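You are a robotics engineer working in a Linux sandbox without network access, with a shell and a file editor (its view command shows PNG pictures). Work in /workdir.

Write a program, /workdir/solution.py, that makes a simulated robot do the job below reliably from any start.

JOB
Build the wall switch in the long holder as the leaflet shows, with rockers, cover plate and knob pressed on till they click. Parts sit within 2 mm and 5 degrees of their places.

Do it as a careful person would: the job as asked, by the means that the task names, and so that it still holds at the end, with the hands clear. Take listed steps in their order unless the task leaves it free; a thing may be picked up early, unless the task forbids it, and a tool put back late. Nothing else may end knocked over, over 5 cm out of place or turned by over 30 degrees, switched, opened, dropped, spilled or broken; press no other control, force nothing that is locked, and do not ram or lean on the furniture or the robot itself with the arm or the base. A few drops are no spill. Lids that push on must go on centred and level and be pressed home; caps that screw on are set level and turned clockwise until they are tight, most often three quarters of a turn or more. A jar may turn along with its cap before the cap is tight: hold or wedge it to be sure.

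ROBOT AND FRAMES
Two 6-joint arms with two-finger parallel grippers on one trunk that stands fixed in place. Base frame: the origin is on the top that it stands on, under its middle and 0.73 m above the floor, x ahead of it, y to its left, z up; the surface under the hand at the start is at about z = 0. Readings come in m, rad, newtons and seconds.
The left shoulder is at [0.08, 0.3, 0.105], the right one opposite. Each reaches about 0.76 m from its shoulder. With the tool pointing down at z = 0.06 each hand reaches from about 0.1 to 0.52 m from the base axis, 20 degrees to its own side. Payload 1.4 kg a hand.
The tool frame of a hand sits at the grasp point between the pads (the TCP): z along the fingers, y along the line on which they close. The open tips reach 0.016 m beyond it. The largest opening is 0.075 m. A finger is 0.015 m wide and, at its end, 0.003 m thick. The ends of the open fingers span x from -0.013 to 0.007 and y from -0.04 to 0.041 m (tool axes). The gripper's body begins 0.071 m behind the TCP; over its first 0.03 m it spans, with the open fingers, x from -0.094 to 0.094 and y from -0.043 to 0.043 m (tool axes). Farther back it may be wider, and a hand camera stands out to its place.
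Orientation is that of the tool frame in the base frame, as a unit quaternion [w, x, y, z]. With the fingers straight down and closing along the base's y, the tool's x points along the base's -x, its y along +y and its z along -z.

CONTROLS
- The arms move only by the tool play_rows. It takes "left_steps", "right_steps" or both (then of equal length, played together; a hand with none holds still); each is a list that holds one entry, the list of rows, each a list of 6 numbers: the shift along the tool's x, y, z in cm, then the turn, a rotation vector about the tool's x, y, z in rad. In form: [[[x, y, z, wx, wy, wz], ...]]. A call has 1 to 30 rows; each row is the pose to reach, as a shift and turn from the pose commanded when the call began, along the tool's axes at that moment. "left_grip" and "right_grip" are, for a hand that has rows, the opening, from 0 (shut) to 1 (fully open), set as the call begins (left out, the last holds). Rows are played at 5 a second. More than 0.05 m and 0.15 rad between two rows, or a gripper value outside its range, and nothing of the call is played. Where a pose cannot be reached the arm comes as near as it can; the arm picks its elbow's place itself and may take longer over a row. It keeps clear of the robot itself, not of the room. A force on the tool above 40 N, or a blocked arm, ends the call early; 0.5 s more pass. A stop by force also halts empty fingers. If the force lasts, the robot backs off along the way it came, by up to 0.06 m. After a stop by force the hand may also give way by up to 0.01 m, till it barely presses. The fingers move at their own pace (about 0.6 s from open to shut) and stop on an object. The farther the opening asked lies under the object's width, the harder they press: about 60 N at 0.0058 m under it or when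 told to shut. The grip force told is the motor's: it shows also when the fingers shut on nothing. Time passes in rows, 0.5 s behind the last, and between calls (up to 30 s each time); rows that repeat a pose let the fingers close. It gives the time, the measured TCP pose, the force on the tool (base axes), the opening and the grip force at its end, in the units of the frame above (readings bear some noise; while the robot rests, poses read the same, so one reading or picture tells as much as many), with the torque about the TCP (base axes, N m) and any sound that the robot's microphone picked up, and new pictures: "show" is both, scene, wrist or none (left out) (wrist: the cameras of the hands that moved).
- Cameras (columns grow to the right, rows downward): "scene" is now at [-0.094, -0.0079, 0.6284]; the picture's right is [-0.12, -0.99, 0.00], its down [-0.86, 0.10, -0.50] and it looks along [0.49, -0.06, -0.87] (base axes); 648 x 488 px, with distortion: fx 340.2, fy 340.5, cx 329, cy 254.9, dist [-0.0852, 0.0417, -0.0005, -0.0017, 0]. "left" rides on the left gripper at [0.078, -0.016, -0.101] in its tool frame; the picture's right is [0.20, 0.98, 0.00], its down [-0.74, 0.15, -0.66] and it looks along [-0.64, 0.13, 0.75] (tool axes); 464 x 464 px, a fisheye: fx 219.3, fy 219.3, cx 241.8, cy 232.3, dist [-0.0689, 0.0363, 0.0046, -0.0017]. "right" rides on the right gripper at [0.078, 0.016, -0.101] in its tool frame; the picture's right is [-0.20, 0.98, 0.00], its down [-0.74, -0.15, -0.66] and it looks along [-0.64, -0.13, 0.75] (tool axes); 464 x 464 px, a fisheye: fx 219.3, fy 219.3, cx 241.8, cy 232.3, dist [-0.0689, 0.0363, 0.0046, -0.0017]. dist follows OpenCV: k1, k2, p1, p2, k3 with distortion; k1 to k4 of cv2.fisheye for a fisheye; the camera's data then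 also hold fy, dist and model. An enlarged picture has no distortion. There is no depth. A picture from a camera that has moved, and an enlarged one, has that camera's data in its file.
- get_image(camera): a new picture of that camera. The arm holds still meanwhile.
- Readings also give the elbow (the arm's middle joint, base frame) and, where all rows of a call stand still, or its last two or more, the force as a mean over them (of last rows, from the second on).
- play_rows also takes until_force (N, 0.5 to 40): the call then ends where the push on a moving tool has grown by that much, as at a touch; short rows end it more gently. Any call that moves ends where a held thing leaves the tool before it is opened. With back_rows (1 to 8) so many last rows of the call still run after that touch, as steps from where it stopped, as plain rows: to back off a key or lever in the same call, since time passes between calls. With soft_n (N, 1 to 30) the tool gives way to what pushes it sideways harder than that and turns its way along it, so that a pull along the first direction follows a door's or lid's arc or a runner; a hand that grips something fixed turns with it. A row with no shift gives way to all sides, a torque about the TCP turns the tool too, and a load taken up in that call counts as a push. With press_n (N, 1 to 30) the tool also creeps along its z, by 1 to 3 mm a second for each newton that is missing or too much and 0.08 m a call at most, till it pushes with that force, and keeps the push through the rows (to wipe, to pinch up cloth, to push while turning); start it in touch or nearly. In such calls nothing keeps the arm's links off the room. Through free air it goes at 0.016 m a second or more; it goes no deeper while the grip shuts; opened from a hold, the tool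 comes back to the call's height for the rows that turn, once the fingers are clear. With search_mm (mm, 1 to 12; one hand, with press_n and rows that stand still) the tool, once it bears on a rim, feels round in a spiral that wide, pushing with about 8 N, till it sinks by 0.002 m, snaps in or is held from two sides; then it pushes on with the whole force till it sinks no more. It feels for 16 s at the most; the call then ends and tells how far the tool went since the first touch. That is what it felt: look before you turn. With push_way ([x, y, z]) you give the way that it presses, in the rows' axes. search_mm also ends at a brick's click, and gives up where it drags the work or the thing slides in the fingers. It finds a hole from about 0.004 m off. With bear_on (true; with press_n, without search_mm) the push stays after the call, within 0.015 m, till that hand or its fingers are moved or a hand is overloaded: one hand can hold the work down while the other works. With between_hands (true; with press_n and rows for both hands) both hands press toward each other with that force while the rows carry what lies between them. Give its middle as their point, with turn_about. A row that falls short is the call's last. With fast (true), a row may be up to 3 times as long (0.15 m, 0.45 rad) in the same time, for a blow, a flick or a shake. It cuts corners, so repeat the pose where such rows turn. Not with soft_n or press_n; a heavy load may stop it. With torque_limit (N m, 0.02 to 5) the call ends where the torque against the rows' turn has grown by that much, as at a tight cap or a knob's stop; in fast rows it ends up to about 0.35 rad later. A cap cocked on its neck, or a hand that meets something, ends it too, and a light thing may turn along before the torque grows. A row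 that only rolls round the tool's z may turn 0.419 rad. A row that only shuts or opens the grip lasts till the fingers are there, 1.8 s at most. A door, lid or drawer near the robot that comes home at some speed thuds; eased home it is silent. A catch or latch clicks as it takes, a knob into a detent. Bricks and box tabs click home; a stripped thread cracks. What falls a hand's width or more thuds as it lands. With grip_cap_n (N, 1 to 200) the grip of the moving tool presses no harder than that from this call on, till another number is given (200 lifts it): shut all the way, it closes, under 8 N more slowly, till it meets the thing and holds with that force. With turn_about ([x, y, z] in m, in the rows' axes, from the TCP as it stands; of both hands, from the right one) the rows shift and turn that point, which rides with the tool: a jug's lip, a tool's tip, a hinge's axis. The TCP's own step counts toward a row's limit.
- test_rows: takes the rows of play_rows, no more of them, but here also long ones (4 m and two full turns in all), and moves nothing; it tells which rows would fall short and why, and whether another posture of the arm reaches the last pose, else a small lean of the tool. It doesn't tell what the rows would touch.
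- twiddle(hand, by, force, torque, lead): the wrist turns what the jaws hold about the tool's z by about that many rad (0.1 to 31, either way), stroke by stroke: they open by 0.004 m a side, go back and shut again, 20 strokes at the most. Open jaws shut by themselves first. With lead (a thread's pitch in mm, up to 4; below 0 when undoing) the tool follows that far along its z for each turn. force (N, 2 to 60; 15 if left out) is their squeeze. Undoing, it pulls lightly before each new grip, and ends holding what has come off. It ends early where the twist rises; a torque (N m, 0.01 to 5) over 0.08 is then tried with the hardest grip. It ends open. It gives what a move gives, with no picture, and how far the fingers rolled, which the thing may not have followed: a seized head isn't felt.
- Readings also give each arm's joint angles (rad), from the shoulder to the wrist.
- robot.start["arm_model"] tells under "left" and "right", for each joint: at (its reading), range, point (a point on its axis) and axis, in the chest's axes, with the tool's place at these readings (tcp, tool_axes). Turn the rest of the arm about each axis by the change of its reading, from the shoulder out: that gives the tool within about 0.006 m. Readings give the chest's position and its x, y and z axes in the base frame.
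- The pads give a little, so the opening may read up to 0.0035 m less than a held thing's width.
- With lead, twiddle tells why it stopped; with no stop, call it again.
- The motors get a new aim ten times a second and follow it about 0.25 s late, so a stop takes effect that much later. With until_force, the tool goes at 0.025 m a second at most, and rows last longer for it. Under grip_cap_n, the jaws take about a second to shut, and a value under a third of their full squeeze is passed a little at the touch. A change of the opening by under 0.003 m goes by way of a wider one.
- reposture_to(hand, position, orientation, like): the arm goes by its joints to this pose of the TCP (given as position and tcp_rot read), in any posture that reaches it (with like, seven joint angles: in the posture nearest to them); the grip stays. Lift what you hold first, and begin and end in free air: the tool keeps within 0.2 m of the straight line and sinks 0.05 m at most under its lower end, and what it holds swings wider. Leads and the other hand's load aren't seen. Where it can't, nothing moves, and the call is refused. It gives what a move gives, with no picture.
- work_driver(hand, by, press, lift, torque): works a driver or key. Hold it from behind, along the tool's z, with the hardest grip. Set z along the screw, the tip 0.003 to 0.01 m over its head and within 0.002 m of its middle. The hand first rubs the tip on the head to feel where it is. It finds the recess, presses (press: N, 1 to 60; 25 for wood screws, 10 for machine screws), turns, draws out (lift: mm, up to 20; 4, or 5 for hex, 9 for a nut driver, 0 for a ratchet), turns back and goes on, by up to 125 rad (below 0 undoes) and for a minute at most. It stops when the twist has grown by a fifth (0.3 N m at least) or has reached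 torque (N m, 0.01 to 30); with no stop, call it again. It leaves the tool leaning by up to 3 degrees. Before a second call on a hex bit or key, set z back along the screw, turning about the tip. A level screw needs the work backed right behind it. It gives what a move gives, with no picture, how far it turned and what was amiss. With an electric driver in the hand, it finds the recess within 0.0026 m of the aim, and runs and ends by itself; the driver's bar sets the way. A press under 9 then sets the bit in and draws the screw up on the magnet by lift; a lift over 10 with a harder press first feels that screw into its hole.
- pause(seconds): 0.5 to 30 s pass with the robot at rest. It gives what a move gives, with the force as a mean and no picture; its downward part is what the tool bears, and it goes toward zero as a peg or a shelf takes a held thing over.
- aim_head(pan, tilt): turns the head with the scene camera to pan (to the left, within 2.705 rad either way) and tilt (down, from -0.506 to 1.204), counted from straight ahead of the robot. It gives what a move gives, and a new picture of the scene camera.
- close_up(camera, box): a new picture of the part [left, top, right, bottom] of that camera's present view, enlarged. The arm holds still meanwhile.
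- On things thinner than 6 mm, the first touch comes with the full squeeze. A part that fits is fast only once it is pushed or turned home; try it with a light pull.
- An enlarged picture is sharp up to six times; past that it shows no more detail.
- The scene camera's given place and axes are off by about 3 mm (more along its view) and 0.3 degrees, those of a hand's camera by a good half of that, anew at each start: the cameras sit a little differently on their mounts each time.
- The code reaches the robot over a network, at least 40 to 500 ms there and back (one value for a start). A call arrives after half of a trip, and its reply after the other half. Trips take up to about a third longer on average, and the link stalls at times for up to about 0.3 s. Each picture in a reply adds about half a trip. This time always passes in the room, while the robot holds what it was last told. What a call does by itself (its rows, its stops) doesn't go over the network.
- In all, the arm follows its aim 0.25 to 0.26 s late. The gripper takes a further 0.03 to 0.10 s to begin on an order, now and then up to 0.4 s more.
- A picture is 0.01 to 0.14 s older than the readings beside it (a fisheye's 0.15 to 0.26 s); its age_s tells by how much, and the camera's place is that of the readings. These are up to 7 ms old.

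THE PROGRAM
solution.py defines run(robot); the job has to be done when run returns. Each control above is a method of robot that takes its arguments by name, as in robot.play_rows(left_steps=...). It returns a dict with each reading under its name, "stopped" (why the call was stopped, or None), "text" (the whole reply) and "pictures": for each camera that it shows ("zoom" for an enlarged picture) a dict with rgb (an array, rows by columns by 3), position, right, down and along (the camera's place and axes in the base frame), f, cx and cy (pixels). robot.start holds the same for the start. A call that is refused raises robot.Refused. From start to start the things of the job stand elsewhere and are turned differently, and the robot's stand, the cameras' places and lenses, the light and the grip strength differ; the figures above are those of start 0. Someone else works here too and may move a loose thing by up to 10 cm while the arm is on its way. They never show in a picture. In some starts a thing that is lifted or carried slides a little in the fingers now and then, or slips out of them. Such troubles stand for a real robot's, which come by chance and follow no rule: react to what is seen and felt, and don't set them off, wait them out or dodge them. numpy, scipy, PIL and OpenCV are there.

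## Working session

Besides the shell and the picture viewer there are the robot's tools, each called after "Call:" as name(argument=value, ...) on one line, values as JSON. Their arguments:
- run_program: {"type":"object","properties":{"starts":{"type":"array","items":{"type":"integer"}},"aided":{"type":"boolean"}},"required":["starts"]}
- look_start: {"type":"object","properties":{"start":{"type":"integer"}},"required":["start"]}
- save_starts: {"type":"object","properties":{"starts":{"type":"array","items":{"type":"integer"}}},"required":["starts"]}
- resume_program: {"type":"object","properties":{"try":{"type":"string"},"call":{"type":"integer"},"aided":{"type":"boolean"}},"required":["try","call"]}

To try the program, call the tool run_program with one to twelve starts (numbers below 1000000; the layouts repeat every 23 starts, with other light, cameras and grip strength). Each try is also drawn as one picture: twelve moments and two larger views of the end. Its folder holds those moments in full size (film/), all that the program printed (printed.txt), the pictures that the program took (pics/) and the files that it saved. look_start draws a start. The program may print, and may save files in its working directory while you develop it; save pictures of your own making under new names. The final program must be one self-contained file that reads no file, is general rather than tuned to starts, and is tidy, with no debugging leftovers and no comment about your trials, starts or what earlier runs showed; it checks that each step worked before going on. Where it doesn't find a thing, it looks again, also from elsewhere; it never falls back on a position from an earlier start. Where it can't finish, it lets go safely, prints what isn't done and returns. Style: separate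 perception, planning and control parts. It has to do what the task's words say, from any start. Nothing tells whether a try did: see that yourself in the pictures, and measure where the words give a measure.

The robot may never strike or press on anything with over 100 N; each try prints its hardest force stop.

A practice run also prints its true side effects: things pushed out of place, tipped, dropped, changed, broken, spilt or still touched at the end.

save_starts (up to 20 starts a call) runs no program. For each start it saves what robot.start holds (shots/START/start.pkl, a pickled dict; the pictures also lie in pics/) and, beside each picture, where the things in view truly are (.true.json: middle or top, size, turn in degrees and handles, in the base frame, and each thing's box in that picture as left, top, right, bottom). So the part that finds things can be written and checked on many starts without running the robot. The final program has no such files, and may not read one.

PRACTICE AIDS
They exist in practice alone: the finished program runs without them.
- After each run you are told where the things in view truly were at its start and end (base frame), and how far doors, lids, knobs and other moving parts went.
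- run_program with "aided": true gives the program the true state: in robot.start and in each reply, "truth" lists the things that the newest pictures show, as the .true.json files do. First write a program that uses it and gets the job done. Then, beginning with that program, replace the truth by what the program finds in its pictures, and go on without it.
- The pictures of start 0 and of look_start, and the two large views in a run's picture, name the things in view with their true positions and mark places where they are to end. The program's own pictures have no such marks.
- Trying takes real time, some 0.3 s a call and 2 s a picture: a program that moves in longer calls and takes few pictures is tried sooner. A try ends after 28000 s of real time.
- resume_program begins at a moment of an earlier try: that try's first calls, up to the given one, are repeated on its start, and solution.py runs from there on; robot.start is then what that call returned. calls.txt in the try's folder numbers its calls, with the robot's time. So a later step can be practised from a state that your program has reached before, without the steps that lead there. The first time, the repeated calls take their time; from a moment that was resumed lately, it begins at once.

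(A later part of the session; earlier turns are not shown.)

```bash
cd /workdir && cat src/57_plan.py
```

```text
def grasp_of(kind, turn, lean=0.0, cant=0.0, along=0.0):
    """The tool's pose in a part's axes: turned, leaning toward the camera's side, canted aside, shifted along it."""
    tips = kind.tips_mm * MM + 5 * MM * abs(np.sin(lean))
    tilt = rigid((cant, 0, 0)) @ rigid((0, -lean, 0))
    return flat(yaw=turn) @ downward(along, 0, tips, 0) @ tilt @ rigid(shift=(1.5 * MM, 0, -TIP))


def grasps_of(kind, turns, tilts, shares=(0,)):
    """Grasps, shifted by shares of the part's length, with their costs: upright ones in the middle cost least."""
    grasps, turns = [], np.arange(12) * 30 * DEG if kind.round else turns
    for turn, (lean, cant), share in itertools.product(turns, tilts, shares):
        length = kind.size[:2] @ np.abs([np.cos(turn), np.sin(turn)])
        cost = abs(lean) / (20 * DEG) + (lean / (18 * DEG)) ** 2 + abs(cant) / (5 * DEG) + 7 * abs(share)
        if share == 0 or length > 35 * MM:
            grasps.append((grasp_of(kind, turn, lean, cant, share * length), cost))
    return grasps


def lean_of(grasp):
    return np.arctan2(-grasp[2, 0], -grasp[2, 2])


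def width_of(kind, grasp):
    return kind.size[np.argmax(np.abs(grasp[:3, 1]))]


def limb(start, end, radius):
    """A solid round a stretch."""
    rays = unit([ray for ray in itertools.product((-1, 0, 1), repeat=3) if np.count_nonzero(ray) == 2])
    return Solid(np.vstack([start + 1.25 * radius * rays, end + 1.25 * radius * rays]))


def foot_solid(foot):
    """The room that an arm's foot claims: a roll with round ends that lies across the bench."""
    rays = [(np.cos(around) * np.cos(along), np.sin(along), np.sin(around) * np.cos(along))
            for around in np.arange(12) * 30 * DEG for along in np.array([-75, -45, -15, 15, 45, 75]) * DEG]
    return Solid([(foot[0], foot[1] + end, 0.038) + 0.047 * np.array(ray) for ray in rays for end in (-0.066, 0.066)])


def room_to_slide(kind, way, obstacles):
    """The least gap that a part keeps while it slides through level poses."""
    return obstacles.clearance(balls_of([carry(pose, kind.footprint) for pose in path_through(way, 12 * MM)], 0))


@dataclass
class Stroke:
    """A push that frees a part: where the part is to end, and the poses through which the held cover plate slides."""
    part: Sighting
    goal: np.ndarray
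    way: list
    cost: float


@dataclass
class Leg:
    """One arm's errand: a part, how it is gripped, and its turn in its seat, its spot on the bench or its stroke."""
    arm: object
    part: Sighting
    grasp: np.ndarray
    opening: float
    cost: float
    turn: np.ndarray = None
    spot: np.ndarray = None
    stroke: Stroke = None


def cost_of(option):
    return option.cost


class Planner:
    """Chooses arms, grasps and routes."""

    TRAVEL_TIPS = 85 * MM
    # The room that a route keeps to the arm itself, the stand and the rest: the wished-for first.
    MARGINS = np.array([(20, 20, 15), (12, 12, 9), (5, 5, 9), (2, 2, 2)]) * MM
    # For a route's stations: the share swung toward the front, the wrist's radius and the least height.
    DETOURS = list(itertools.product((0, 0.35, 0.7), (0.38, 0.32, 0.27, 0.24, 0.21, 0.18), (0, 0.15)))
    FITTING_TILTS = np.array([(lean, 0) for lean in (0, 8, 16, 22)]) * DEG
    RELAY_TILTS = np.array(list(itertools.product((0, 12, -12, 22, -22, 32, -32, 42),
                                                  (0, 7, -7, 13, -13, 20, -20)))) * DEG
    RAKING_TILTS = np.array([(0, 0), (-12, 0)]) * DEG
    STROKE_LENGTHS = np.array([60, 70, 80, 90, 105, 120, 150]) * MM
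    RELAY_COST = 3.5
    HOPELESS = 20.0                  # a leg that costs more than this is the last resort
    AT_FOOT = 0.17, 0.145, 6 * DEG   # radius, height and lean from which a hand sees the bench at its own foot
    LEANS = (-35 * DEG, 45 * DEG)    # beyond these the fingers' backs or the camera would meet the bench
    POLE = [limb(np.array([0.005, 0, -0.04]), np.array([0.005, 0, -0.02]), 0.06),
            limb(np.array([0.005, 0, 0]), np.array([-0.17, 0, 0.6]), 0.03),
            Solid(box_corners((-0.036, -0.036, 0), (0.036, 0.036, 0.115)))]
    FLOOR = Solid(box_corners((-2, -2, -1), (2, 2, -6 * MM)))

    def __init__(self, bench, arms):
        self.bench, self.arms = bench, arms
        self.stand = [*self.POLE, *(foot_solid(arm.linkage.foot) for arm in arms)]
        shoulders = [limb(arm.linkage.foot - UP, arm.linkage.foot, 0.07) for arm in arms]
        self.body, self.eaves = Obstacles(self.stand), Obstacles([*self.stand, *shoulders])
        self.rest_poses, self.resting = {}, {}
        for arm in arms:
            self.rest_poses[arm] = self.rest_pose(arm)
            self.resting[arm] = arm.limbs(arm.linkage.angles_for(self.rest_poses[arm]), 0.05)

    def obstacles(self, arm, without=(), also=()):
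        others = [solid for other, solids in self.resting.items() if other is not arm for solid in solids]
        return Obstacles([*self.bench.solids(without), *others, *also])

    def gaps(self, arm, tool, opening, obstacles, load=()):
        """How far a hand with its load and forearm stays from its own upper arm, the stand and the obstacles."""
        angles = arm.linkage.angles_for(tool)
        if angles is None:
            return -np.ones(3)
        foot, shoulder, elbow, knuckle, motor = arm.linkage.forward(angles)[1][:5]
        hand = hand_balls(opening, arm.mount[:3, 3], load)
        hand[:, :3] = carry(tool, hand[:, :3])
        balls = np.vstack([hand, balls_of(motor, 0.045), balls_of(np.linspace(elbow, knuckle, 5), 0.05)])
        upper_arm = np.vstack([np.linspace(foot * (1, 1, 0), shoulder, 4), np.linspace(shoulder, elbow, 8)])
        own = (cdist(hand[:, :3], upper_arm).min(axis=1) - hand[:, 3]).min() - 0.046
        return np.array([own, self.body.clearance(balls), obstacles.clearance(balls)])

    def strain(self, arm, tool, rise, opening, obstacles):
        """The cost of working at a tool pose and up to a rise above it; infinite where the arm cannot."""
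        if arm.linkage.slack(tool) < -0.1:
            return np.inf
        read = arm.error.as_read(tool)
        slack = min(arm.linkage.slack(read), arm.linkage.slack(raised(read, rise)))
        if slack < 0.05 or (gaps := self.gaps(arm, tool, opening, obstacles)).min() < -1 * MM:
            return np.inf
        body = min(*gaps[:2], *self.gaps(arm, read, opening, obstacles)[:2],
                   *self.gaps(arm, self.aloft(arm, tool), opening, obstacles))
        if body < 1 * MM:
            return np.inf
        cramp = max(0.0, 1 - gaps[2] / (5 * MM), 1 - body / (18 * MM), 2 - body / (5 * MM))
        return 15 * max(0.0, 0.18 - slack) + 4 * cramp

    def pickups(self, arm, part, grasps, count):
        """The few easiest legs that an arm can begin with one of these (grasp, cost), the easiest first."""
        obstacles = self.obstacles(arm, [part], [self.FLOOR])
        legs = []
        for grasp, cost in sorted(grasps, key=lambda pair: pair[1]):
            if sum(leg.cost <= cost for leg in legs) >= count:
                break
            cost += 4 * sum(side == arm.side and np.allclose(grasp, tried, atol=likeness)
                            for side, tried in part.failed_grasps for likeness in (0.01, 0.25))
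            options = []
            for gap, extra in ((8 * MM, 0.0), (4.5 * MM, 1.0)):
                opening = min(WIDEST, width_of(part.kind, grasp) + 2 * gap)
                tips = carry(grasp, [(0, side * opening / 2, TIP) for side in (-1, 1)])
                scrapes = tips[:, 2].min() < 0.9 * MM or carry(part.pose, tips)[:, 2].min() < 0
                strain = np.inf if scrapes else self.strain(arm, part.pose @ grasp, 40 * MM, opening, obstacles)
                options.append(Leg(arm, part, grasp, opening, cost + extra + strain))
            legs.append(min(options, key=cost_of))
        return sorted((leg for leg in legs if leg.cost < np.inf), key=cost_of)[:count]

    def seat_strain(self, leg, seat, grasp):
        """The cost of working at a seat with a grasp given in the seat's axes."""
        obstacles = self.obstacles(leg.arm, [leg.part, *self.bench.filled])
        return self.strain(leg.arm, seat.place @ grasp, (seat.kind.entry_mm + 32) * MM, leg.opening, obstacles)

    def fitting(self, arm, part, seat):
        """The easiest leg that takes a part straight to its seat, or None."""
        legs, grasps = [], grasps_of(part.kind, (0, np.pi), self.FITTING_TILTS)
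        for leg, heading in itertools.product(self.pickups(arm, part, grasps, len(grasps)), (0, np.pi)):
            turn = flat(yaw=heading - yaw_of(leg.grasp))
            legs.append(replace(leg, turn=turn, cost=leg.cost + self.seat_strain(leg, seat, turn @ leg.grasp)))
        return min((leg for leg in legs if leg.cost < np.inf), key=cost_of, default=None)

    def righting(self, arm, part):
        """The easiest leg that takes a tipped part with the hand leaning so that it can turn it back, or None."""
        grasps = []
        for turn, lean in itertools.product((0, np.pi), np.linspace(*self.LEANS, 9)):
            grasp = grasp_of(part.kind, turn, lean)
            needed = lean_of(inverse(part.kind.righted_axes) @ grasp)
            short = abs(needed - np.clip(needed, *self.LEANS))
            grasps += [(grasp, short / (12 * DEG))] if short < 30 * DEG else []
        return next(iter(self.pickups(arm, part, grasps, 1)), None)

    def onward(self, part, seat):
        """For each arm that has one, the leg that fits an upright part or turns a tipped one."""
        legs = [self.righting(arm, part) if part.kind.righted else self.fitting(arm, part, seat) for arm in self.arms]
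        return [leg for leg in legs if leg]

    def free_spots(self, part, near):
        """Level poses with room for a part and the fingers, those nearest to a point first."""
        obstacles = self.obstacles(None, [part], self.stand)
        footprint = part.kind.footprint
        spots = [spot for spot in itertools.product(np.arange(0.06, 0.55, 0.02), np.arange(-0.44, 0.45, 0.02))
                 if self.bench.covers(spot, -30 * MM - part.kind.radius)]
        spots.sort(key=lambda spot: np.linalg.norm(spot - near[:2]))
        for room in (22 * MM, 12 * MM):
            for spot, yaw in itertools.product(spots, np.arange(12) * 30 * DEG):
                pose = flat(*spot, 0, yaw)
                if obstacles.clearance(balls_of(carry(pose, footprint), 0)) > room:
                    yield pose

    def setting_down(self, leg, spot):
        """A leg completed by setting its part down on a spot."""
        obstacles = self.obstacles(leg.arm, [leg.part], [self.FLOOR])
        strain = self.strain(leg.arm, spot @ leg.grasp, 40 * MM, leg.opening, obstacles)
        return replace(leg, spot=spot, cost=leg.cost + strain)

    def handy(self, arm):
        """A point that an arm reaches with ease."""
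        return 0.55 * self.bench.holder[:3, 3] + 0.45 * arm.linkage.foot

    def parking_for(self, arm):
        """Where an arm can put down the part that it holds: level if the hand can lean so far, else on one edge."""
        part = Sighting(arm.held, arm.tool @ arm.hold, 1.0)
        spots = list(itertools.islice(self.free_spots(part, self.handy(arm)), 800))
        lean, tips = lean_of(inverse(arm.hold)), flat(z=TIP)
        for share in (1, 0.85, 0.5, 0):
            short = lean - share * np.clip(lean, *self.LEANS)
            grasp = inverse(arm.hold) @ tips @ rigid((0, short, 0)) @ inverse(tips)
            leg = Leg(arm, part, grasp, min(WIDEST, arm.opening + 12 * MM), 0.0)
            leg = min((self.setting_down(replace(leg, cost=rank / 400), spot) for rank, spot in enumerate(spots)),
                      key=cost_of)
            if leg.cost < np.inf:
                place = leg.spot @ grasp @ arm.hold
                return raised(place, -carry(place, part.kind.corners)[:, 2].min())
        raise Setback(f"there is no room to put the {part.kind.name} down")

    def any_pickups(self, part, count=5):
        """The easiest legs that begin by taking a part with any grasp at all."""
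        turns = np.arange(0, 360, 180 if part.kind.large else 90) * DEG
        shares = (0, -0.3, 0.3, -0.43, 0.43) if part.kind.large else (0, -0.3, 0.3)
        grasps = grasps_of(part.kind, turns, self.RELAY_TILTS, shares)
        return [leg for arm in self.arms for leg in self.pickups(arm, part, grasps, count)]

    def relay(self, part, onward):
        """The easiest leg that moves a part to a spot from which it has an easy onward leg, or None."""
        pickups = self.any_pickups(part)
        between = np.mean([arm.linkage.foot for arm in self.arms], axis=0) + (0.17, 0, 0)
        legs = []
        for spot in itertools.islice(self.free_spots(part, between), 1200 if pickups else 0):
            with self.bench.lacking(part):
                further = min(map(cost_of, onward(Sighting(part.kind, spot, 1.0))), default=np.inf)
            if further < self.RELAY_COST:
                leg = min((self.setting_down(leg, spot) for leg in pickups), key=cost_of)
                if leg.cost < np.inf:
                    legs.append(replace(leg, cost=leg.cost + further + self.RELAY_COST))
            if len(legs) >= 18:
                break
        return min(legs, key=cost_of, default=None)

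    def errand(self, parts, onward):
        """The easiest of the parts' onward legs, or of the relays that lead to one; None if there is none."""
        legs = [leg for part in parts for leg in onward(part)]
        if all(leg.cost > self.RELAY_COST for leg in legs):
            legs += [leg for part in parts if (leg := self.relay(part, onward))]
        return min(legs, key=cost_of, default=None)

    def withdrawn(self, pose, direction):
        """A pose of the cover plate, shifted in a direction till nothing hangs over it; None if that is far."""
        poses = (rigid(shift=out * MM * direction) @ pose for out in range(0, 61, 15))
        return next((pose for pose in poses if room_to_slide(COVER, [raised(pose, 0.036)], self.eaves) > 5 * MM), None)

    def plate_ways(self, part, heading, length, obstacles):
        """The ways, with their costs, to push a part squarely with an edge of the cover plate, slipped in behind it."""
        axes = flat(*part.middle[:2], 0, heading)
        xs, ys, _ = carry(inverse(axes) @ part.pose, part.kind.corners).T
        first_touch = np.average(ys, weights=np.exp(-xs / (3 * MM)))
        for side, bite, quarter in itertools.product((-1, 1), np.array([7, 11, 16, 24]) * MM, (0, 1)):
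            depth, breadth = np.roll(COVER.size[:2], quarter) / 2
            y = side * (breadth - bite - max(0.0, -side * first_touch))
            start, end = (axes @ flat(xs.min() - depth + x, y, 0, quarter * 90 * DEG) for x in (-9 * MM, length))
            if room_to_slide(COVER, [start, end], obstacles) < 7 * MM:
                continue
            way = [self.withdrawn(start, side * axes[:3, 1]), start, end, self.withdrawn(end, side * axes[:3, 1])]
            if all(pose is not None for pose in way) and (room := room_to_slide(COVER, way, obstacles)) > 7 * MM:
                yield way, 50 * MM / bite + 40 * MM / room

    def strokes(self, part):
        """The pushes that take a part to where a hand can grip it."""
        others = self.bench.solids([part])
        for_part, for_plate = Obstacles(others), Obstacles([*others, self.bench.next_mat, *self.stand])
        for heading, length in itertools.product(yaw_of(part.pose) + np.arange(24) * 15 * DEG, self.STROKE_LENGTHS):
            goal = Sighting(part.kind, rigid(shift=length * flat(yaw=heading)[:3, 0]) @ part.pose, 1.0)
            room = room_to_slide(part.kind, [part.pose, goal.pose], for_part)
            if room < 0 or not self.bench.covers(goal.middle, -20 * MM):
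                continue
            if ways := list(self.plate_ways(part, heading, length, for_plate)):
                with self.bench.lacking(part):
                    further = min(map(cost_of, self.any_pickups(goal, 1)), default=np.inf)
                if further < self.HOPELESS / 1.5:
                    yield from (Stroke(part, goal.pose, way, cost + further) for way, cost in ways)

    def best_stroke(self, arm, grasp, strokes):
        """The easiest of these strokes for an arm that holds the cover plate with a grasp."""
        obstacles = self.obstacles(arm, [strokes[0].part], [self.FLOOR, self.bench.next_mat])
        best = replace(strokes[0], cost=np.inf)
        for stroke in itertools.takewhile(lambda stroke: stroke.cost < best.cost, sorted(strokes, key=cost_of)):
            cost = stroke.cost + max(self.strain(arm, pose @ grasp, 40 * MM, COVER.size[1], obstacles)
                                     for pose in path_through(stroke.way, 40 * MM))
            best = min(best, replace(stroke, cost=cost), key=cost_of)
        return best

    def raking(self, part):
        """A leg toward pushing a part out of a corner with the cover plate, or None."""
        cover = next((cover for cover in self.bench.stock(COVER) if cover is not part), None)
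        if cover is None:
            return None
        grasps = [grasp for grasp, _ in grasps_of(COVER, (0, np.pi), self.RAKING_TILTS, (-0.38, 0.38))]
        with self.bench.lacking(cover):
            strokes = list(self.strokes(part))
            plans = [(arm, grasp, stroke) for arm, grasp in itertools.product(self.arms, grasps if strokes else ())
                     if (stroke := self.best_stroke(arm, grasp, strokes)).cost < np.inf]
        least = min((stroke.cost for _, _, stroke in plans), default=None)

        def onward(rake):
            return [replace(leg, stroke=stroke) for arm, grasp, stroke in plans
                    for leg in self.pickups(arm, rake, [(grasp, stroke.cost - least)], 1)]

        return self.errand([cover] if plans else [], onward)

    def clearing(self, part, reach=30 * MM):
        """A leg that takes the nearest neighbour within a reach away from a part that is hemmed in, or None."""
        ball = balls_of(part.middle, part.kind.radius)
        gaps = {other: Obstacles(other.kind.solids(other.pose)).clearance(ball)
                for other in self.bench.loose if other is not part}
        for other in sorted((other for other in gaps if gaps[other] < reach), key=gaps.get):
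            for leg in sorted(self.any_pickups(other), key=cost_of):
                spots = (spot for spot in self.free_spots(other, self.handy(leg.arm))
                         if apart(spot, part.pose) > part.kind.radius + other.kind.radius + reach + 10 * MM)
                legs = (self.setting_down(leg, spot) for spot in itertools.islice(spots, 800))
                if easy := next((done for done in legs if done.cost < leg.cost + 1), None):
                    return easy
        return None

    def next_leg(self, seat):
        """The leg that best brings a part nearer to a seat, or None."""
        parts = self.bench.stock(seat.kind)
        leg = self.errand(parts, functools.partial(self.onward, seat=seat))
        if leg and leg.cost < self.HOPELESS:
            return leg
        remedies = self.clearing, self.raking, functools.partial(self.clearing, reach=110 * MM)
        return next(filter(None, (remedy(part) for remedy in remedies for part in parts)), leg)

    @staticmethod
    def drawn_in(arm, tool, radius, least=0.0):
        """A tool pose shifted till the wrist is within a radius of the arm's foot, and no nearer than the least."""
        out = (carry(tool, arm.linkage.wrist_in_tool) - arm.linkage.foot) * (1, 1, 0)
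        return rigid(shift=unit(out) * min(max(np.linalg.norm(out), least), radius) - out) @ tool

    def aloft(self, arm, tool):
        """The pose at travelling height over a tool pose, drawn in where the arm is too short."""
        tool = raised(tool, max(0.0, self.TRAVEL_TIPS - carry(tool, (0, 0, TIP))[2]))
        options = [tool, *(self.drawn_in(arm, tool, radius) for radius in np.arange(0.56, 0.36, -0.01))]
        return next((option for option in options if arm.slack(option) > 0.04), arm.linkage.eased(tool))

    @staticmethod
    def sweep(arm, first, last):
        """Tool poses after the first up to the last, with the joints turning evenly and the height held."""
        start, end = arm.linkage.angles_for(first), arm.linkage.angles_for(last)
        if start is None or end is None:
            return [last]
        poses = []
        for share in np.linspace(0, 1, int(np.abs(end - start).max() / 0.13) + 2)[1:-1]:
            tool = arm.linkage.forward(start + share * (end - start))[0]
            poses.append(raised(tool, first[2, 3] + share * (last[2, 3] - first[2, 3]) - tool[2, 3]))
        return poses + [last]

    def stations(self, arm, ends):
        """Poses by way of which a route may lead: its ends raised, drawn in and swung toward the front."""
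        foot = rigid(shift=arm.linkage.foot)
        for (swing, radius, height), end in itertools.product(self.DETOURS, ends):
            x, y, _ = carry(inverse(foot) @ end, arm.linkage.wrist_in_tool)
            inner = self.drawn_in(arm, raised_to(end, height), radius, least=0.25)
            yield arm.linkage.eased(foot @ flat(yaw=-swing * np.arctan2(y, x)) @ inverse(foot) @ inner)

    def route(self, arm, goal, margins):
        """Tool poses that lead up, across and down to a goal with a margin for each gap, or None.

        Where an end has less room than that, the route has to gain room as it leaves that end.
        """
        others = [solid for other in self.arms if other is not arm for solid in other.limbs(other.angles, 0.05)]
        obstacles = self.obstacles(arm, also=others)
        ends = self.aloft(arm, arm.tool), self.aloft(arm, goal)
        end_gaps = [self.gaps(arm, end, WIDEST, obstacles, arm.load) for end in ends]

        def clear(pose):
            near = [gaps - 2 * MM + margins * np.linalg.norm(pose[:3, 3] - end[:3, 3]) / (0.8, 0.16, 0.12)
                    for end, gaps in zip(ends, end_gaps)]
            return (self.gaps(arm, pose, WIDEST, obstacles, arm.load) > np.min([margins, *near], axis=0)).all()

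        def reach(paths, station):
            onward = ((path, self.sweep(arm, path[-1], station)) for path in paths)
            return next((path + poses for path, poses in onward if all(map(clear, poses))), None)

        trees = [[[end]] for end in ends]
        for station in filter(clear, itertools.chain(ends[1:], self.stations(arm, ends))):
            out, back = paths = [reach(tree, station) for tree in trees]
            if out and back:
                return [*out, *back[-2::-1], goal]
            for tree, path in zip(trees, paths):
                tree += [path] if path else []
        return None

    @staticmethod
    def high_pose(arm, bearing, radius, height, lean=0.0):
        """A tool pose with the camera's side toward the arm's foot; a lean points the fingers that way too."""
        spot = arm.linkage.foot[:2] + radius * np.array([np.cos(bearing), np.sin(bearing)])
        return downward(*spot, height, bearing + np.pi) @ rigid((0, lean, 0))

    def attainable(self, arm, tools):
        """Those of these high poses that an arm can get to with room to spare."""
        obstacles = self.obstacles(arm)
        return (tool for tool in tools if arm.slack(tool) > 0.03
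                and self.gaps(arm, tool, WIDEST, obstacles).min() > 14 * MM and self.route(arm, tool, self.MARGINS[1]))

    def lookouts(self, arm, bearings, radius, height=0.15, lean=0.0):
        """High poses round an arm's foot; the bearings count in degrees, outward from straight ahead."""
        outward = DEG * np.sign(arm.linkage.foot[1])
        return self.attainable(arm, [self.high_pose(arm, turn * outward, radius, height, lean) for turn in bearings])

    def facing(self, arm, point):
        """A high pose from which a hand's camera sees a point on the bench."""
        out = (point - arm.linkage.foot)[:2]
        bearing, radius = np.arctan2(out[1], out[0]), min(np.linalg.norm(out) + 0.03, 0.42)
        stands = [(radius - back, 0.11) for back in (0, 0.03, 0.06, 0.1, 0.15)] if radius > 0.15 else [self.AT_FOOT]
        tools = [self.high_pose(arm, bearing + aside * DEG, *stand)
                 for aside in (0, -12, 12, -24, 24) for stand in stands]
        return next(self.attainable(arm, tools), arm.tool)

    def rest_pose(self, arm):
        """Where an arm waits, out of the other's way and of the scene camera's view."""
        wide = self.lookouts(arm, (80, 60, 100, 40, 20), 0.2)
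        tucked = self.lookouts(arm, (80, 60, 40, 20, 10, 0, -10, -20, -30, -45), 0.125)
        return next(itertools.chain(wide, tucked), arm.tool)
```

```bash
cd /workdir && cat src/70_fitter.py
```

```text
class Builder:
    """Carries out the leaflet's steps and checks each of them."""

    ATTEMPTS = 20
    AROUND = ((0, 0), (0, 1), (0, -1), (-1, 1), (-1, -1), (1, 0))
    CIRCUITS = ((70, 30), 0.27), ((-10, -50, -90), 0.27), ((100, 50, 0, -50, -85), *Planner.AT_FOOT)
    HUNT = [(1, 150), (2, 150), (1, 1000), *((ring, 100) for ring in range(3, 9))]    # ring, guesses for each square
    FIXED = spread_of(0.01 * MM, 0.01 * MM, 0.01 * DEG, 0.01 * DEG)
    LEVEL = spread_of(2.5 * MM, 0.2 * MM, 0.05 * DEG, 2 * DEG)
    PERCHED = spread_of(3 * MM, 3 * MM, 2 * DEG, 2 * DEG)

    def __init__(self, robot):
        self.rig = Rig(robot)
        self.arms = [Arm(self.rig, side) for side in HANDS]
        self.scout = Scout(self.rig, self.arms)
        self.bench = self.planner = None
        self.resting = set()
        self.upset = set()    # the kinds of which a part may have tipped over

    # Finding things ---------------------------------------------------------------------

    def survey(self):
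        """Finds what stands fixed: the fingers in their cameras' pictures, the holder and the leaflet."""
        for arm in self.arms:
            arm.move(Planner.drawn_in(arm, raised_to(arm.tool, 0.15), 0.26))
            arm.find_fingers()
        holder = self.scout.find_holder()
        self.bench = Bench(holder, self.scout.find_leaflet(holder))
        self.planner = Planner(self.bench, self.arms)

    def search(self):
        """Looks for the loose parts: from the head, and from the hands for those that it misses."""
        for arm in self.arms:
            self.rest(arm)
        self.scout.scan_from_head(self.bench)
        for circuit, arm in itertools.product(self.CIRCUITS, self.arms):
            for lookout in self.planner.lookouts(arm, *circuit) if self.bench.missing else ():
                if self.bench.missing and self.bench.covers(lookout[:3, 3], 0.08):
                    with suppress(Setback):
                        self.wake(arm)
                        self.travel(arm, lookout, opening=WIDEST)
                        self.scout.scan_from_hand(self.bench, arm, self.bench.missing, self.AROUND)

    def look_around(self, arm, kind, point):
        """Looks for an upright part round a point; whether one more was found."""
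        self.travel(arm, self.planner.facing(arm, point), opening=WIDEST)
        return self.scout.scan_from_hand(self.bench, arm, [kind], self.AROUND)

    def hunt(self, kind, point):
        """Looks for a fallen part in ever wider rings: the head finds it and a hand sees how it lies."""
        self.upset.add(kind)
        for ring, tries in self.HUNT:
            for arm in self.arms:
                self.rest(arm)
            suspects = self.scout.suspects(self.bench, kind, point, ring, tries)
            if any(self.visit(kind, suspect.middle) for suspect in suspects[:2]):
                return

    def visit(self, kind, point):
        """Looks for a fallen part at a point with one hand, or else the other; whether it is there."""
        for arm in sorted(self.arms, key=lambda arm: abs(np.linalg.norm(point - arm.linkage.foot) - 0.25)):
            with suppress(Setback):
                self.wake(arm)
                self.travel(arm, self.planner.facing(arm, point), opening=WIDEST)
                if (part := self.examine(arm, kind, point)) and not self.bench.refutes(part):
                    self.bench.loose.append(part)
                    return True
        return False

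    def examine(self, arm, kind, point):
        """How a fallen part lies; near the holder, the hand first takes its bearings from that."""
        if apart(self.bench.holder, rigid(shift=point)) < HOLDER.radius + 20 * MM:
            with suppress(Setback):
                self.sight_assembly(arm, arm.close_up(self.bench.holder[:3, 3], 0.11), self.bench.holder)
        return self.scout.examine(self.bench, arm, kind, point)

    def glimpse(self, arm, part):
        """Corrects a hand's pose by a loose part; whether the part is where it was seen."""
        doubt = np.sqrt(np.trace(arm.error.spread_at(inverse(part.pose) @ arm.tool)[:2, :2]))
        view = arm.close_up(part.middle, part.kind.radius + 16 * MM + 2 * doubt)
        hiding = self.bench.assembly + (arm.held.solids(arm.tool @ arm.hold) if arm.held else [])
        screens = [(solid.moved(inverse(arm.camera)), -2 * MM * part.perched) for solid in hiding]
        pose = arm.sight(view, part.kind.shape, part.pose, self.PERCHED if part.perched else self.LEVEL, screens)
        if pose is not None:
            part.pose = pose
        return pose is not None

    def locate(self, arm, part):
        """Finds a loose part under the hand again; if it has gone, it looks for it."""
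        if not self.glimpse(arm, part):
            self.bench.loose.remove(part)
            self.bench.unseen.append(part)
            if part.kind.upright in self.upset:
                self.hunt(part.kind.upright, part.middle)
            else:
                self.look_around(arm, part.kind, part.middle)
            raise Setback(f"the {part.kind.name} is not where it was seen")

    def reconsider(self, arm, part):
        """Checks from this side how a part lies that may have tipped over."""
        self.bench.loose.remove(part)
        seen = self.examine(arm, part.kind.upright, part.middle) or part
        turn = inverse(part.pose @ part.kind.upright_axes) @ seen.pose @ seen.kind.upright_axes
        alike = min(turn[2, 2], 1 if part.kind.upright.round else abs(turn[1, 1])) > np.cos(12 * DEG)
        self.bench.loose.append(part if alike else seen)
        if not alike:
            raise Setback(f"the {part.kind.name} lies otherwise than it seemed")

    def sight_assembly(self, arm, view, origin, hiding=()):
        """Corrects a hand's pose by the holder and the parts in it."""
        group = Group(((seat.kind.shape, inverse(origin) @ seat.pose) for seat in self.bench.filled), play=0.7 * MM)
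        screens = [(solid.moved(inverse(arm.camera)), 0.7 * MM) for solid in hiding]
        if arm.sight(view, group, origin, self.FIXED, screens, least=0.6) is None:
            raise Setback("the holder cannot be made out from the hand")

    def refine(self, arm, view, seat, hiding=()):
        """Measures where in its play a fitted part sits."""
        others = [solid for other in self.bench.filled[self.bench.filled.index(seat) + 1:]
                  for solid in other.kind.solids(other.pose)]
        screens = arm.screens() + [(solid.moved(inverse(view.pose)), 0.4 * MM) for solid in [*hiding, *others]]
        sureness = sureness_of(0.4 * MM, 0.01 * MM, 0.01 * DEG, 0.4 * MM / seat.kind.radius)
        to_camera = inverse(view.pose)
        fit = fit_shape(view, seat.kind.shape, to_camera @ seat.place, sureness, to_camera @ seat.pose, screens,
                        blurs=(2, 1.5, 1, 1))
        if fit.support > 0.6 and fit.share > 0.35:
            shift = view.pose @ fit.pose @ inverse(seat.pose)
            for other in self.bench.filled:
                if seat in other.stack:
                    other.pose = shift @ other.pose

    def watch(self, leg, seat, refine=False, pressed=False):
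        """How far the held part is from its place, as six numbers in the seat's axes.

        With refine, the parts under it are measured anew; pressed tells that it is down in its seat.
        """
        arm = leg.arm
        self.check_hold(arm)
        view = arm.close_up((arm.tool @ arm.hold)[:3, 3], max(52 * MM, seat.kind.radius + 20 * MM))
        arm.find_hold(view, self.bench.assembly, shaded=pressed)
        self.sight_assembly(arm, view, seat.place, seat.kind.solids(arm.tool @ arm.hold))
        for lower in seat.base.stack[1:] if refine else ():
            self.refine(arm, view, lower, seat.kind.solids(arm.tool @ arm.hold))
        return offset_of(inverse(seat.place) @ arm.tool @ arm.hold @ inverse(leg.turn))

    # Moving -----------------------------------------------------------------------------

    def travel(self, arm, goal, **options):
        routes = (self.planner.route(arm, goal, margins) for margins in Planner.MARGINS)
        route = next(filter(None, routes), None)
        if route is None:
            raise Setback(f"the {arm.side} arm has no clear way")
        self.resting.discard(arm)
        arm.move(*route, **options)

    def rest(self, arm):
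        if arm not in self.resting:
            self.travel(arm, self.planner.rest_poses[arm])
            self.resting.add(arm)

    def wake(self, arm):
        """Clears the other arm away; the first time, measures this arm's error on the holder."""
        for other in self.arms:
            if other is not arm:
                self.rest(other)
        if not arm.calibrated:
            self.travel(arm, self.planner.facing(arm, self.bench.holder[:3, 3]), opening=WIDEST)
            arm.calibrated = True
            if arm.fingers_support < 0.88:
                arm.find_fingers()
            self.sight_assembly(arm, arm.close_up(self.bench.holder[:3, 3], 0.13), self.bench.holder)

    # Handling ---------------------------------------------------------------------------

    @staticmethod
    def check_hold(arm):
        if not arm.holds():
            raise Setback(f"the {arm.held.name} is not in the fingers")

    def fetch(self, leg):
        """Picks a loose part up."""
        arm, part = leg.arm, leg.part
        self.wake(arm)
        hover = part.kind.size[2] - part.kind.tips_mm * MM + 20 * MM
        try:
            self.travel(arm, self.planner.aloft(arm, part.pose @ leg.grasp), opening=leg.opening, fine=True)
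            if part.kind.upright in self.upset:
                self.reconsider(arm, part)
            self.locate(arm, part)
            arm.move(*steps_between(arm.tool, raised(part.pose @ leg.grasp, hover), 12 * MM, 1.0), fine=True)
            self.locate(arm, part)
            self.grab(leg)
        except Setback:
            part.failed_grasps.append((arm.side, leg.grasp))
            raise
        self.bench.loose.remove(part)
        arm.lift(24 * MM)
        self.check_hold(arm)

    def grab(self, leg):
        """Lowers the open fingers round a part and shuts them."""
        arm, part = leg.arm, leg.part
        for patience in (1, 1, 1.3, 1.7, 2.2):
            arm.move(part.pose @ leg.grasp, fine=True)
            self.locate(arm, part)
            miss = offset_of(inverse(part.pose) @ arm.tool @ inverse(leg.grasp))
            if (np.abs(miss) < patience * np.array([2 * MM, 2 * MM, 1 * MM, 1.5 * DEG, 3 * DEG, 2.5 * DEG])).all():
                break
        else:
            raise Setback(f"the fingers did not get round the {part.kind.name}")
        arm.grip(0)
        arm.held, arm.hold = part.kind, between_pads(part.kind, inverse(arm.tool) @ part.pose)

    def bring(self, arm, pose):
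        """Carries the held part high over a pose, and sees how it sits in the fingers before it comes down."""
        self.travel(arm, self.planner.aloft(arm, pose @ inverse(arm.hold)))
        self.check_hold(arm)
        with suppress(Setback):
            arm.find_hold(arm.close_up((arm.tool @ arm.hold)[:3, 3], max(52 * MM, arm.held.radius + 25 * MM)))

    def over_seat(self, leg, seat, height, aside=(0, 0)):
        """The tool pose that has the held part at a height over its place."""
        grasp = leg.turn @ inverse(leg.arm.hold)
        slid = np.abs(offset_of(leg.grasp @ leg.arm.hold))
        if slid[2] > 4.5 * MM or slid[4] > 12 * DEG or leg.arm.slack(raised(seat.place @ grasp, height)) < 0:
            raise Setback(f"the {seat.kind.name} has shifted too far in the fingers")
        return seat.place @ flat(*aside, height) @ grasp

    def line_up(self, leg, seat, aside):
        """Brings the held part to rest just above what guides it."""
        height = (seat.kind.entry_mm + 3) * MM
        turn = min(1.5 * DEG, 0.45 * MM / seat.kind.radius)
        for patience in (1, 1.2, 1.5, 1.8, 2.2, 2.6, 3.5):
            leg.arm.move(self.over_seat(leg, seat, height, aside), fine=True)
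            miss = self.watch(leg, seat) - (*aside, height, 0, 0, 0)
            if (np.abs(miss) < patience * np.array([0.6 * MM, 0.6 * MM, 2 * MM, DEG, DEG, turn])).all():
                return
        raise Setback(f"the {seat.kind.name} could not be lined up")

    def push_home(self, leg, seat, clicks):
        """Lowers the lined-up part, and presses harder only once it is nearly home; whether it went in."""
        arm, kind = leg.arm, seat.kind
        for force, seconds, near in ((4, 1.6 + kind.entry_mm / 9, 1.8 * MM), (10, 1.6, 3 * MM), (20, 2, 3.4 * MM)):
            arm.press(force, seconds)
            if kind.clicks and self.rig.clicks > clicks:
                return True
            miss = self.watch(leg, seat, pressed=True)
            height = miss[2] + np.abs(miss[3:5]) @ kind.size[1::-1] / 2
            if not kind.clicks and height < near:
                return True
            if height > min(kind.entry_mm - 1, 7) * MM:
                over_rim = miss[2] - kind.entry_mm * MM
                if not kind.clicks and not kind.large and 0.8 * MM < over_rim < 4 * MM:
                    arm.lower_hold(0.7 * over_rim)
                return False
        return kind.clicks and height < 0.8 * MM

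    def insert(self, leg, seat):
        """Takes the held part to its seat and fits it."""
        arm, hover, clicks = leg.arm, (seat.kind.entry_mm + 22) * MM, self.rig.clicks
        self.bring(arm, raised(seat.place, hover) @ leg.turn)
        arm.move(self.over_seat(leg, seat, hover), fine=True)
        for aside in np.array([(0, 0), (0, 0), (-0.8, 0), (0.8, 0), (0, 0.7), (0, -0.7)]) * MM:
            self.watch(leg, seat, refine=True)
            self.line_up(leg, seat, aside)
            if self.push_home(leg, seat, clicks):
                return
            arm.lift(12 * MM + (raised(seat.place, seat.kind.entry_mm * MM) - arm.tool @ arm.hold)[2, 3])
        raise Setback(f"the {seat.kind.name} did not go in")

    @staticmethod
    def let_go(arm):
        arm.held = arm.hold = None
        arm.grip(min(WIDEST, arm.opening + 12 * MM))
        arm.lift(30 * MM)

    def inspect(self, arm, seat):
        """How far from its place a hand's camera shows a seat's part, as six numbers."""
        view = arm.close_up(seat.place[:3, 3], max(60 * MM, seat.kind.radius + 20 * MM))
        self.sight_assembly(arm, view, seat.place, seat.kind.solids(seat.place))
        screens = arm.screens() + [(solid.moved(inverse(view.pose)), 0.0) for solid in self.bench.assembly]
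        fit = seek_shape(view, seat.kind.shape, inverse(view.pose) @ seat.place,
                         sureness_of(0.5 * MM, 3 * MM, 3 * DEG, 1.5 * DEG), 6 * MM, screens, slop=0.3 * MM)
        if fit.support < 0.6:
            raise Setback(f"no {seat.kind.name} is seen in its place")
        return offset_of(inverse(seat.place) @ view.pose @ fit.pose)

    def check_seat(self, arm, seat):
        """Looks at a seat from a few heights; how far from its place its part sits, or None if none is seen."""
        misses = []
        for _ in range(3):
            with suppress(Setback):
                misses.append(self.inspect(arm, seat))
                if is_home(misses[-1]):
                    break
            arm.lift(15 * MM)
        return misses[-1] if misses else None

    def confirm(self, arm, seat):
        """Checks, with the hand clear, that a part has stayed where it was pressed; a click holds it there."""
        miss = self.check_seat(arm, seat)
        if miss is not None and is_home(miss):
            seat.pose = seat.place @ flat(*np.clip(miss[:2], -0.4 * MM, 0.4 * MM))
        elif miss is not None and not seat.kind.clicks:
            self.bench.loose.append(Sighting(seat.kind, nudged(seat.place, miss), 1.0))
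            raise Setback(f"the {seat.kind.name} sits askew")
        elif miss is None and self.look_around(arm, seat.kind, seat.place[:3, 3]):
            raise Setback(f"the {seat.kind.name} has come out again")
        else:
            seat.pose = seat.place

    def set_down(self, arm, place):
        """Stands the held part on the bench."""
        kind = arm.held
        self.bring(arm, place)
        arm.move(raised(place, 20 * MM) @ inverse(arm.hold))
        arm.move(raised(place, 6 * MM) @ inverse(arm.hold))
        arm.press(4, 2.4)
        pose = arm.tool @ arm.hold
        self.bench.note([Sighting(kind, flat(*pose[:2, 3], 0, yaw_of(pose)), 1.0)])
        self.let_go(arm)

    def rake(self, arm, stroke):
        """Pushes a part out of a corner with the held cover plate, puts the plate down and finds the part again."""
        part = stroke.part
        way = [inverse(part.pose) @ pose for pose in path_through(stroke.way, 6 * MM)]
        self.bring(arm, part.pose @ way[0])
        for height in (40 * MM, 8 * MM, 6 * MM):
            with suppress(Setback):
                self.glimpse(arm, part)
            arm.move(raised(part.pose @ way[0], height) @ inverse(arm.hold), fine=True)
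        arm.press(3, 2.4)
        level = (arm.tool @ arm.hold)[2, 3] + 1.5 * MM
        tools = [raised(part.pose @ pose, level) @ inverse(arm.hold) for pose in way]
        for piece in itertools.batched(tools, 4):
            arm.move(*piece, until_force=25)
        part.pose = stroke.goal
        arm.lift(30 * MM)
        self.set_down(arm, self.planner.parking_for(arm))
        self.bench.loose.remove(part)
        self.look_around(arm, part.kind.upright, part.middle)

    def recover(self):
        """After a setback: stands a part that is still held on the bench, or looks for one that has slipped out."""
        for arm in self.arms:
            if arm.holds():
                with suppress(Setback):
                    arm.lift(20 * MM)
                self.set_down(arm, self.planner.parking_for(arm))
            elif arm.held:
                kind, point = arm.held.upright, arm.tool[:3, 3]
                self.let_go(arm)
                self.hunt(kind, point)

    # The job ----------------------------------------------------------------------------

    def choose(self, seat):
        """The next leg toward filling a seat; where there is none, it looks for the loose parts."""
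        for _ in range(2):
            if leg := self.planner.next_leg(seat):
                return leg
            self.search()
            if seat.kind in self.bench.missing:
                self.hunt(seat.kind, seat.place[:3, 3])
                self.bench.patience += 2
        return self.planner.next_leg(seat)

    def advance(self, leg, seat):
        """Does one errand toward filling a seat."""
        self.fetch(leg)
        arm = leg.arm
        if leg.spot is not None:
            self.set_down(arm, leg.spot)
        elif leg.stroke:
            self.rake(arm, leg.stroke)
        elif arm.held.righted:
            arm.held, arm.hold = arm.held.righted, arm.hold @ arm.held.righted_axes
            self.set_down(arm, self.planner.parking_for(arm))
        else:
            self.insert(leg, seat)
            self.let_go(arm)
            self.confirm(arm, seat)

    def fill(self, seat):
        """Runs errands till a seat has its part."""
        for _ in range(self.ATTEMPTS):
            try:
                self.recover()
                if not (leg := self.choose(seat)):
                    break
                self.advance(leg, seat)
            except (Setback, ValueError, cv2.error) as setback:
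                print(f"{seat.kind.name}: {setback}")
            if seat.pose is not None:
                return
        raise Setback(f"the {seat.kind.name} could not be fitted")

    def build(self):
        self.survey()
        for seat in self.bench.empty:
            self.fill(seat)

    def finish(self):
        """Leaves the hands empty and clear of the work."""
        for _ in range(3):
            with suppress(Setback):
                self.recover()
        for arm in self.arms if self.planner else ():
            with suppress(Setback):
                if arm.holds():
                    arm.press(3, 5)
                    self.let_go(arm)
                self.rest(arm)


def run(robot):
    builder = Builder(robot)
    try:
        builder.build()
    except Setback as setback:
        print(f"Stopped: {setback}.")
    finally:
        builder.finish()
    left = builder.bench.empty if builder.bench else leaflet_steps(None)[1:]
    print("Not fitted: " + ", ".join(seat.kind.name for seat in left) if left else "The wall switch is built.")
```

```bash
cd /workdir && cat runs/035_start126/printed.txt | head -40; grep -n "otherwise\|slip\|not in the\|tumbl\|hunt\|examine" runs/035_start126/log.txt | head -80; ls runs/035_start126/tum | head -50
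```

```text
switch frame: the right arm was stopped: stopped in row 9 (right hand): the held thing left the tool; the commanded pose is now the measured one
contact slider: the right arm was stopped: stopped in row 9 (right hand): the held thing left the tool; the commanded pose is now the measured one
contact slider: the contact slider lies otherwise than it seemed
contact slider: the contact slider lies otherwise than it seemed
contact slider: the contact slider lies otherwise than it seemed
contact slider: the contact slider lies otherwise than it seemed
contact slider: the contact slider lies otherwise than it seemed
contact slider: the contact slider lies otherwise than it seemed
contact slider: the contact slider lies otherwise than it seemed
contact slider: the contact slider lies otherwise than it seemed
dimmer knob: the right arm was stopped: stopped in row 8 (right hand): the held thing left the tool; the commanded pose is now the measured one
The wall switch is built.
39:46 80.9    tumbled head frame 210,116 0.99 merit 953 13s
40:47 80.9    tumbled head frame 210,116 0.98 merit 946 12s
41:48 80.9    tumbled head frame 210,116 0.98 merit 899 12s
42:49 80.9    tumbled head frame 210,116 0.98 merit 938 12s
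43:50 80.9    tumbled head frame 210,116 0.98 merit 944 12s
44:53 80.9    tumbled head frame 210,116 0.98 merit 947 13s
46:57 206.3    tumbled hand frame 211,118 0.97 merit 849 16s
47:57 206.3    tumbled hand frame 211,118 0.97 merit 857 16s
50:61 250.4    tumbled hand frame 211,118 0.99 merit 828 17s
51:61 250.4    tumbled hand frame 211,118 0.99 merit 828 16s
135:208 547.6    tumbled head slider/inv 250,-298,169 0.88 merit 74 7s
136:211 547.6    tumbled head slider/side 256,-301,-12 z1 t34 0.74 merit 25 7s
137:213 616.1    tumbled hand slider/inv 247,-299,-12 0.97 merit 86 8s
138:213 616.1    tumbled hand slider/inv 247,-299,-12 0.97 merit 86 8s
141:215 637.5    tumbled hand slider 418,3 0.95 merit 164 8s
142:215 637.5    tumbled hand slider 418,3 0.95 merit 164 8s
156:235 686.8    tumbled hand slider/inv 244,-299,-12 0.94 merit 55 8s
157:235 686.8    tumbled hand slider/inv 244,-299,169 0.92 merit 55 8s
166:252 737.9    tumbled hand slider/side 198,-203,-93 0.97 merit 59 8s
167:252 737.9    tumbled hand slider/side 198,-203,88 0.95 merit 55 7s
168:252 737.9 !! SETBACK in reconsider : the contact slider lies otherwise than it seemed []
170:254 759.5    tumbled hand slider/side 199,-203,86 0.97 merit 91 8s
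171:254 759.5    tumbled hand slider/inv 199,-202,-94 0.81 merit 57 8s
172:254 759.5 !! SETBACK in reconsider : the contact slider lies otherwise than it seemed []
174:256 782.2    tumbled hand slider/side 198,-203,-93 0.99 merit 62 7s
175:256 782.2    tumbled hand slider/side 198,-203,-93 0.99 merit 62 7s
176:256 782.2 !! SETBACK in reconsider : the contact slider lies otherwise than it seemed []
178:258 802.2    tumbled hand slider/side 198,-203,86 0.97 merit 94 7s
179:258 802.2    tumbled hand slider/side 198,-203,87 0.83 merit 62 7s
180:258 802.2 !! SETBACK in reconsider : the contact slider lies otherwise than it seemed []
182:260 823.6    tumbled hand slider/side 198,-203,-93 0.98 merit 60 7s
183:260 823.6    tumbled hand slider/side 198,-203,-93 1.00 merit 62 7s
184:260 823.6 !! SETBACK in reconsider : the contact slider lies otherwise than it seemed []
186:262 844.6    tumbled hand slider/side 198,-203,88 0.93 merit 91 8s
187:262 844.6    tumbled hand slider/side 198,-204,87 0.85 merit 66 8s
188:262 844.6 !! SETBACK in reconsider : the contact slider lies otherwise than it seemed []
190:264 866.9    tumbled hand slider/side 198,-203,-93 0.98 merit 61 7s
191:264 866.9    tumbled hand slider/side 198,-203,-93 0.98 merit 61 7s
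192:264 866.9 !! SETBACK in reconsider : the contact slider lies otherwise than it seemed []
194:266 888.2    tumbled hand slider/side 199,-204,89 0.94 merit 90 7s
195:266 888.2    tumbled hand slider/side 198,-204,87 0.83 merit 63 8s
196:266 888.2 !! SETBACK in reconsider : the contact slider lies otherwise than it seemed []
198:268 910.5    tumbled hand slider/side 198,-203,88 0.95 merit 55 7s
199:268 910.5    tumbled hand slider/side 198,-202,88 0.98 merit 61 7s
209:286 958.1    tumbled hand slider 202,-195 0.99 merit 170 7s
210:286 958.1    tumbled hand slider 202,-195 0.98 merit 168 7s
287:417 1214.9    tumbled head knob 348,-456 1.00 merit 94 3s
288:423 1247.9    tumbled hand knob 345,-460 0.99 merit 124 2s
289:423 1247.9    tumbled hand knob 345,-460 0.99 merit 125 2s
292:425 1256.2    tumbled hand knob 346,-459 1.00 merit 111 2s
293:425 1256.2    tumbled hand knob 346,-459 1.00 merit 112 2s
045.pkl
046.pkl
047.pkl
048.pkl
049.pkl
050.pkl
051.pkl
052.pkl
053.pkl
057.pkl
061.pkl
203.pkl
204.pkl
205.pkl
206.pkl
207.pkl
208.pkl
209.pkl
210.pkl
211.pkl
213.pkl
215.pkl
235.pkl
252.pkl
254.pkl
256.pkl
258.pkl
260.pkl
262.pkl
264.pkl
266.pkl
268.pkl
286.pkl
413.pkl
414.pkl
415.pkl
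416.pkl
417.pkl
418.pkl
419.pkl
420.pkl
421.pkl
423.pkl
425.pkl
```

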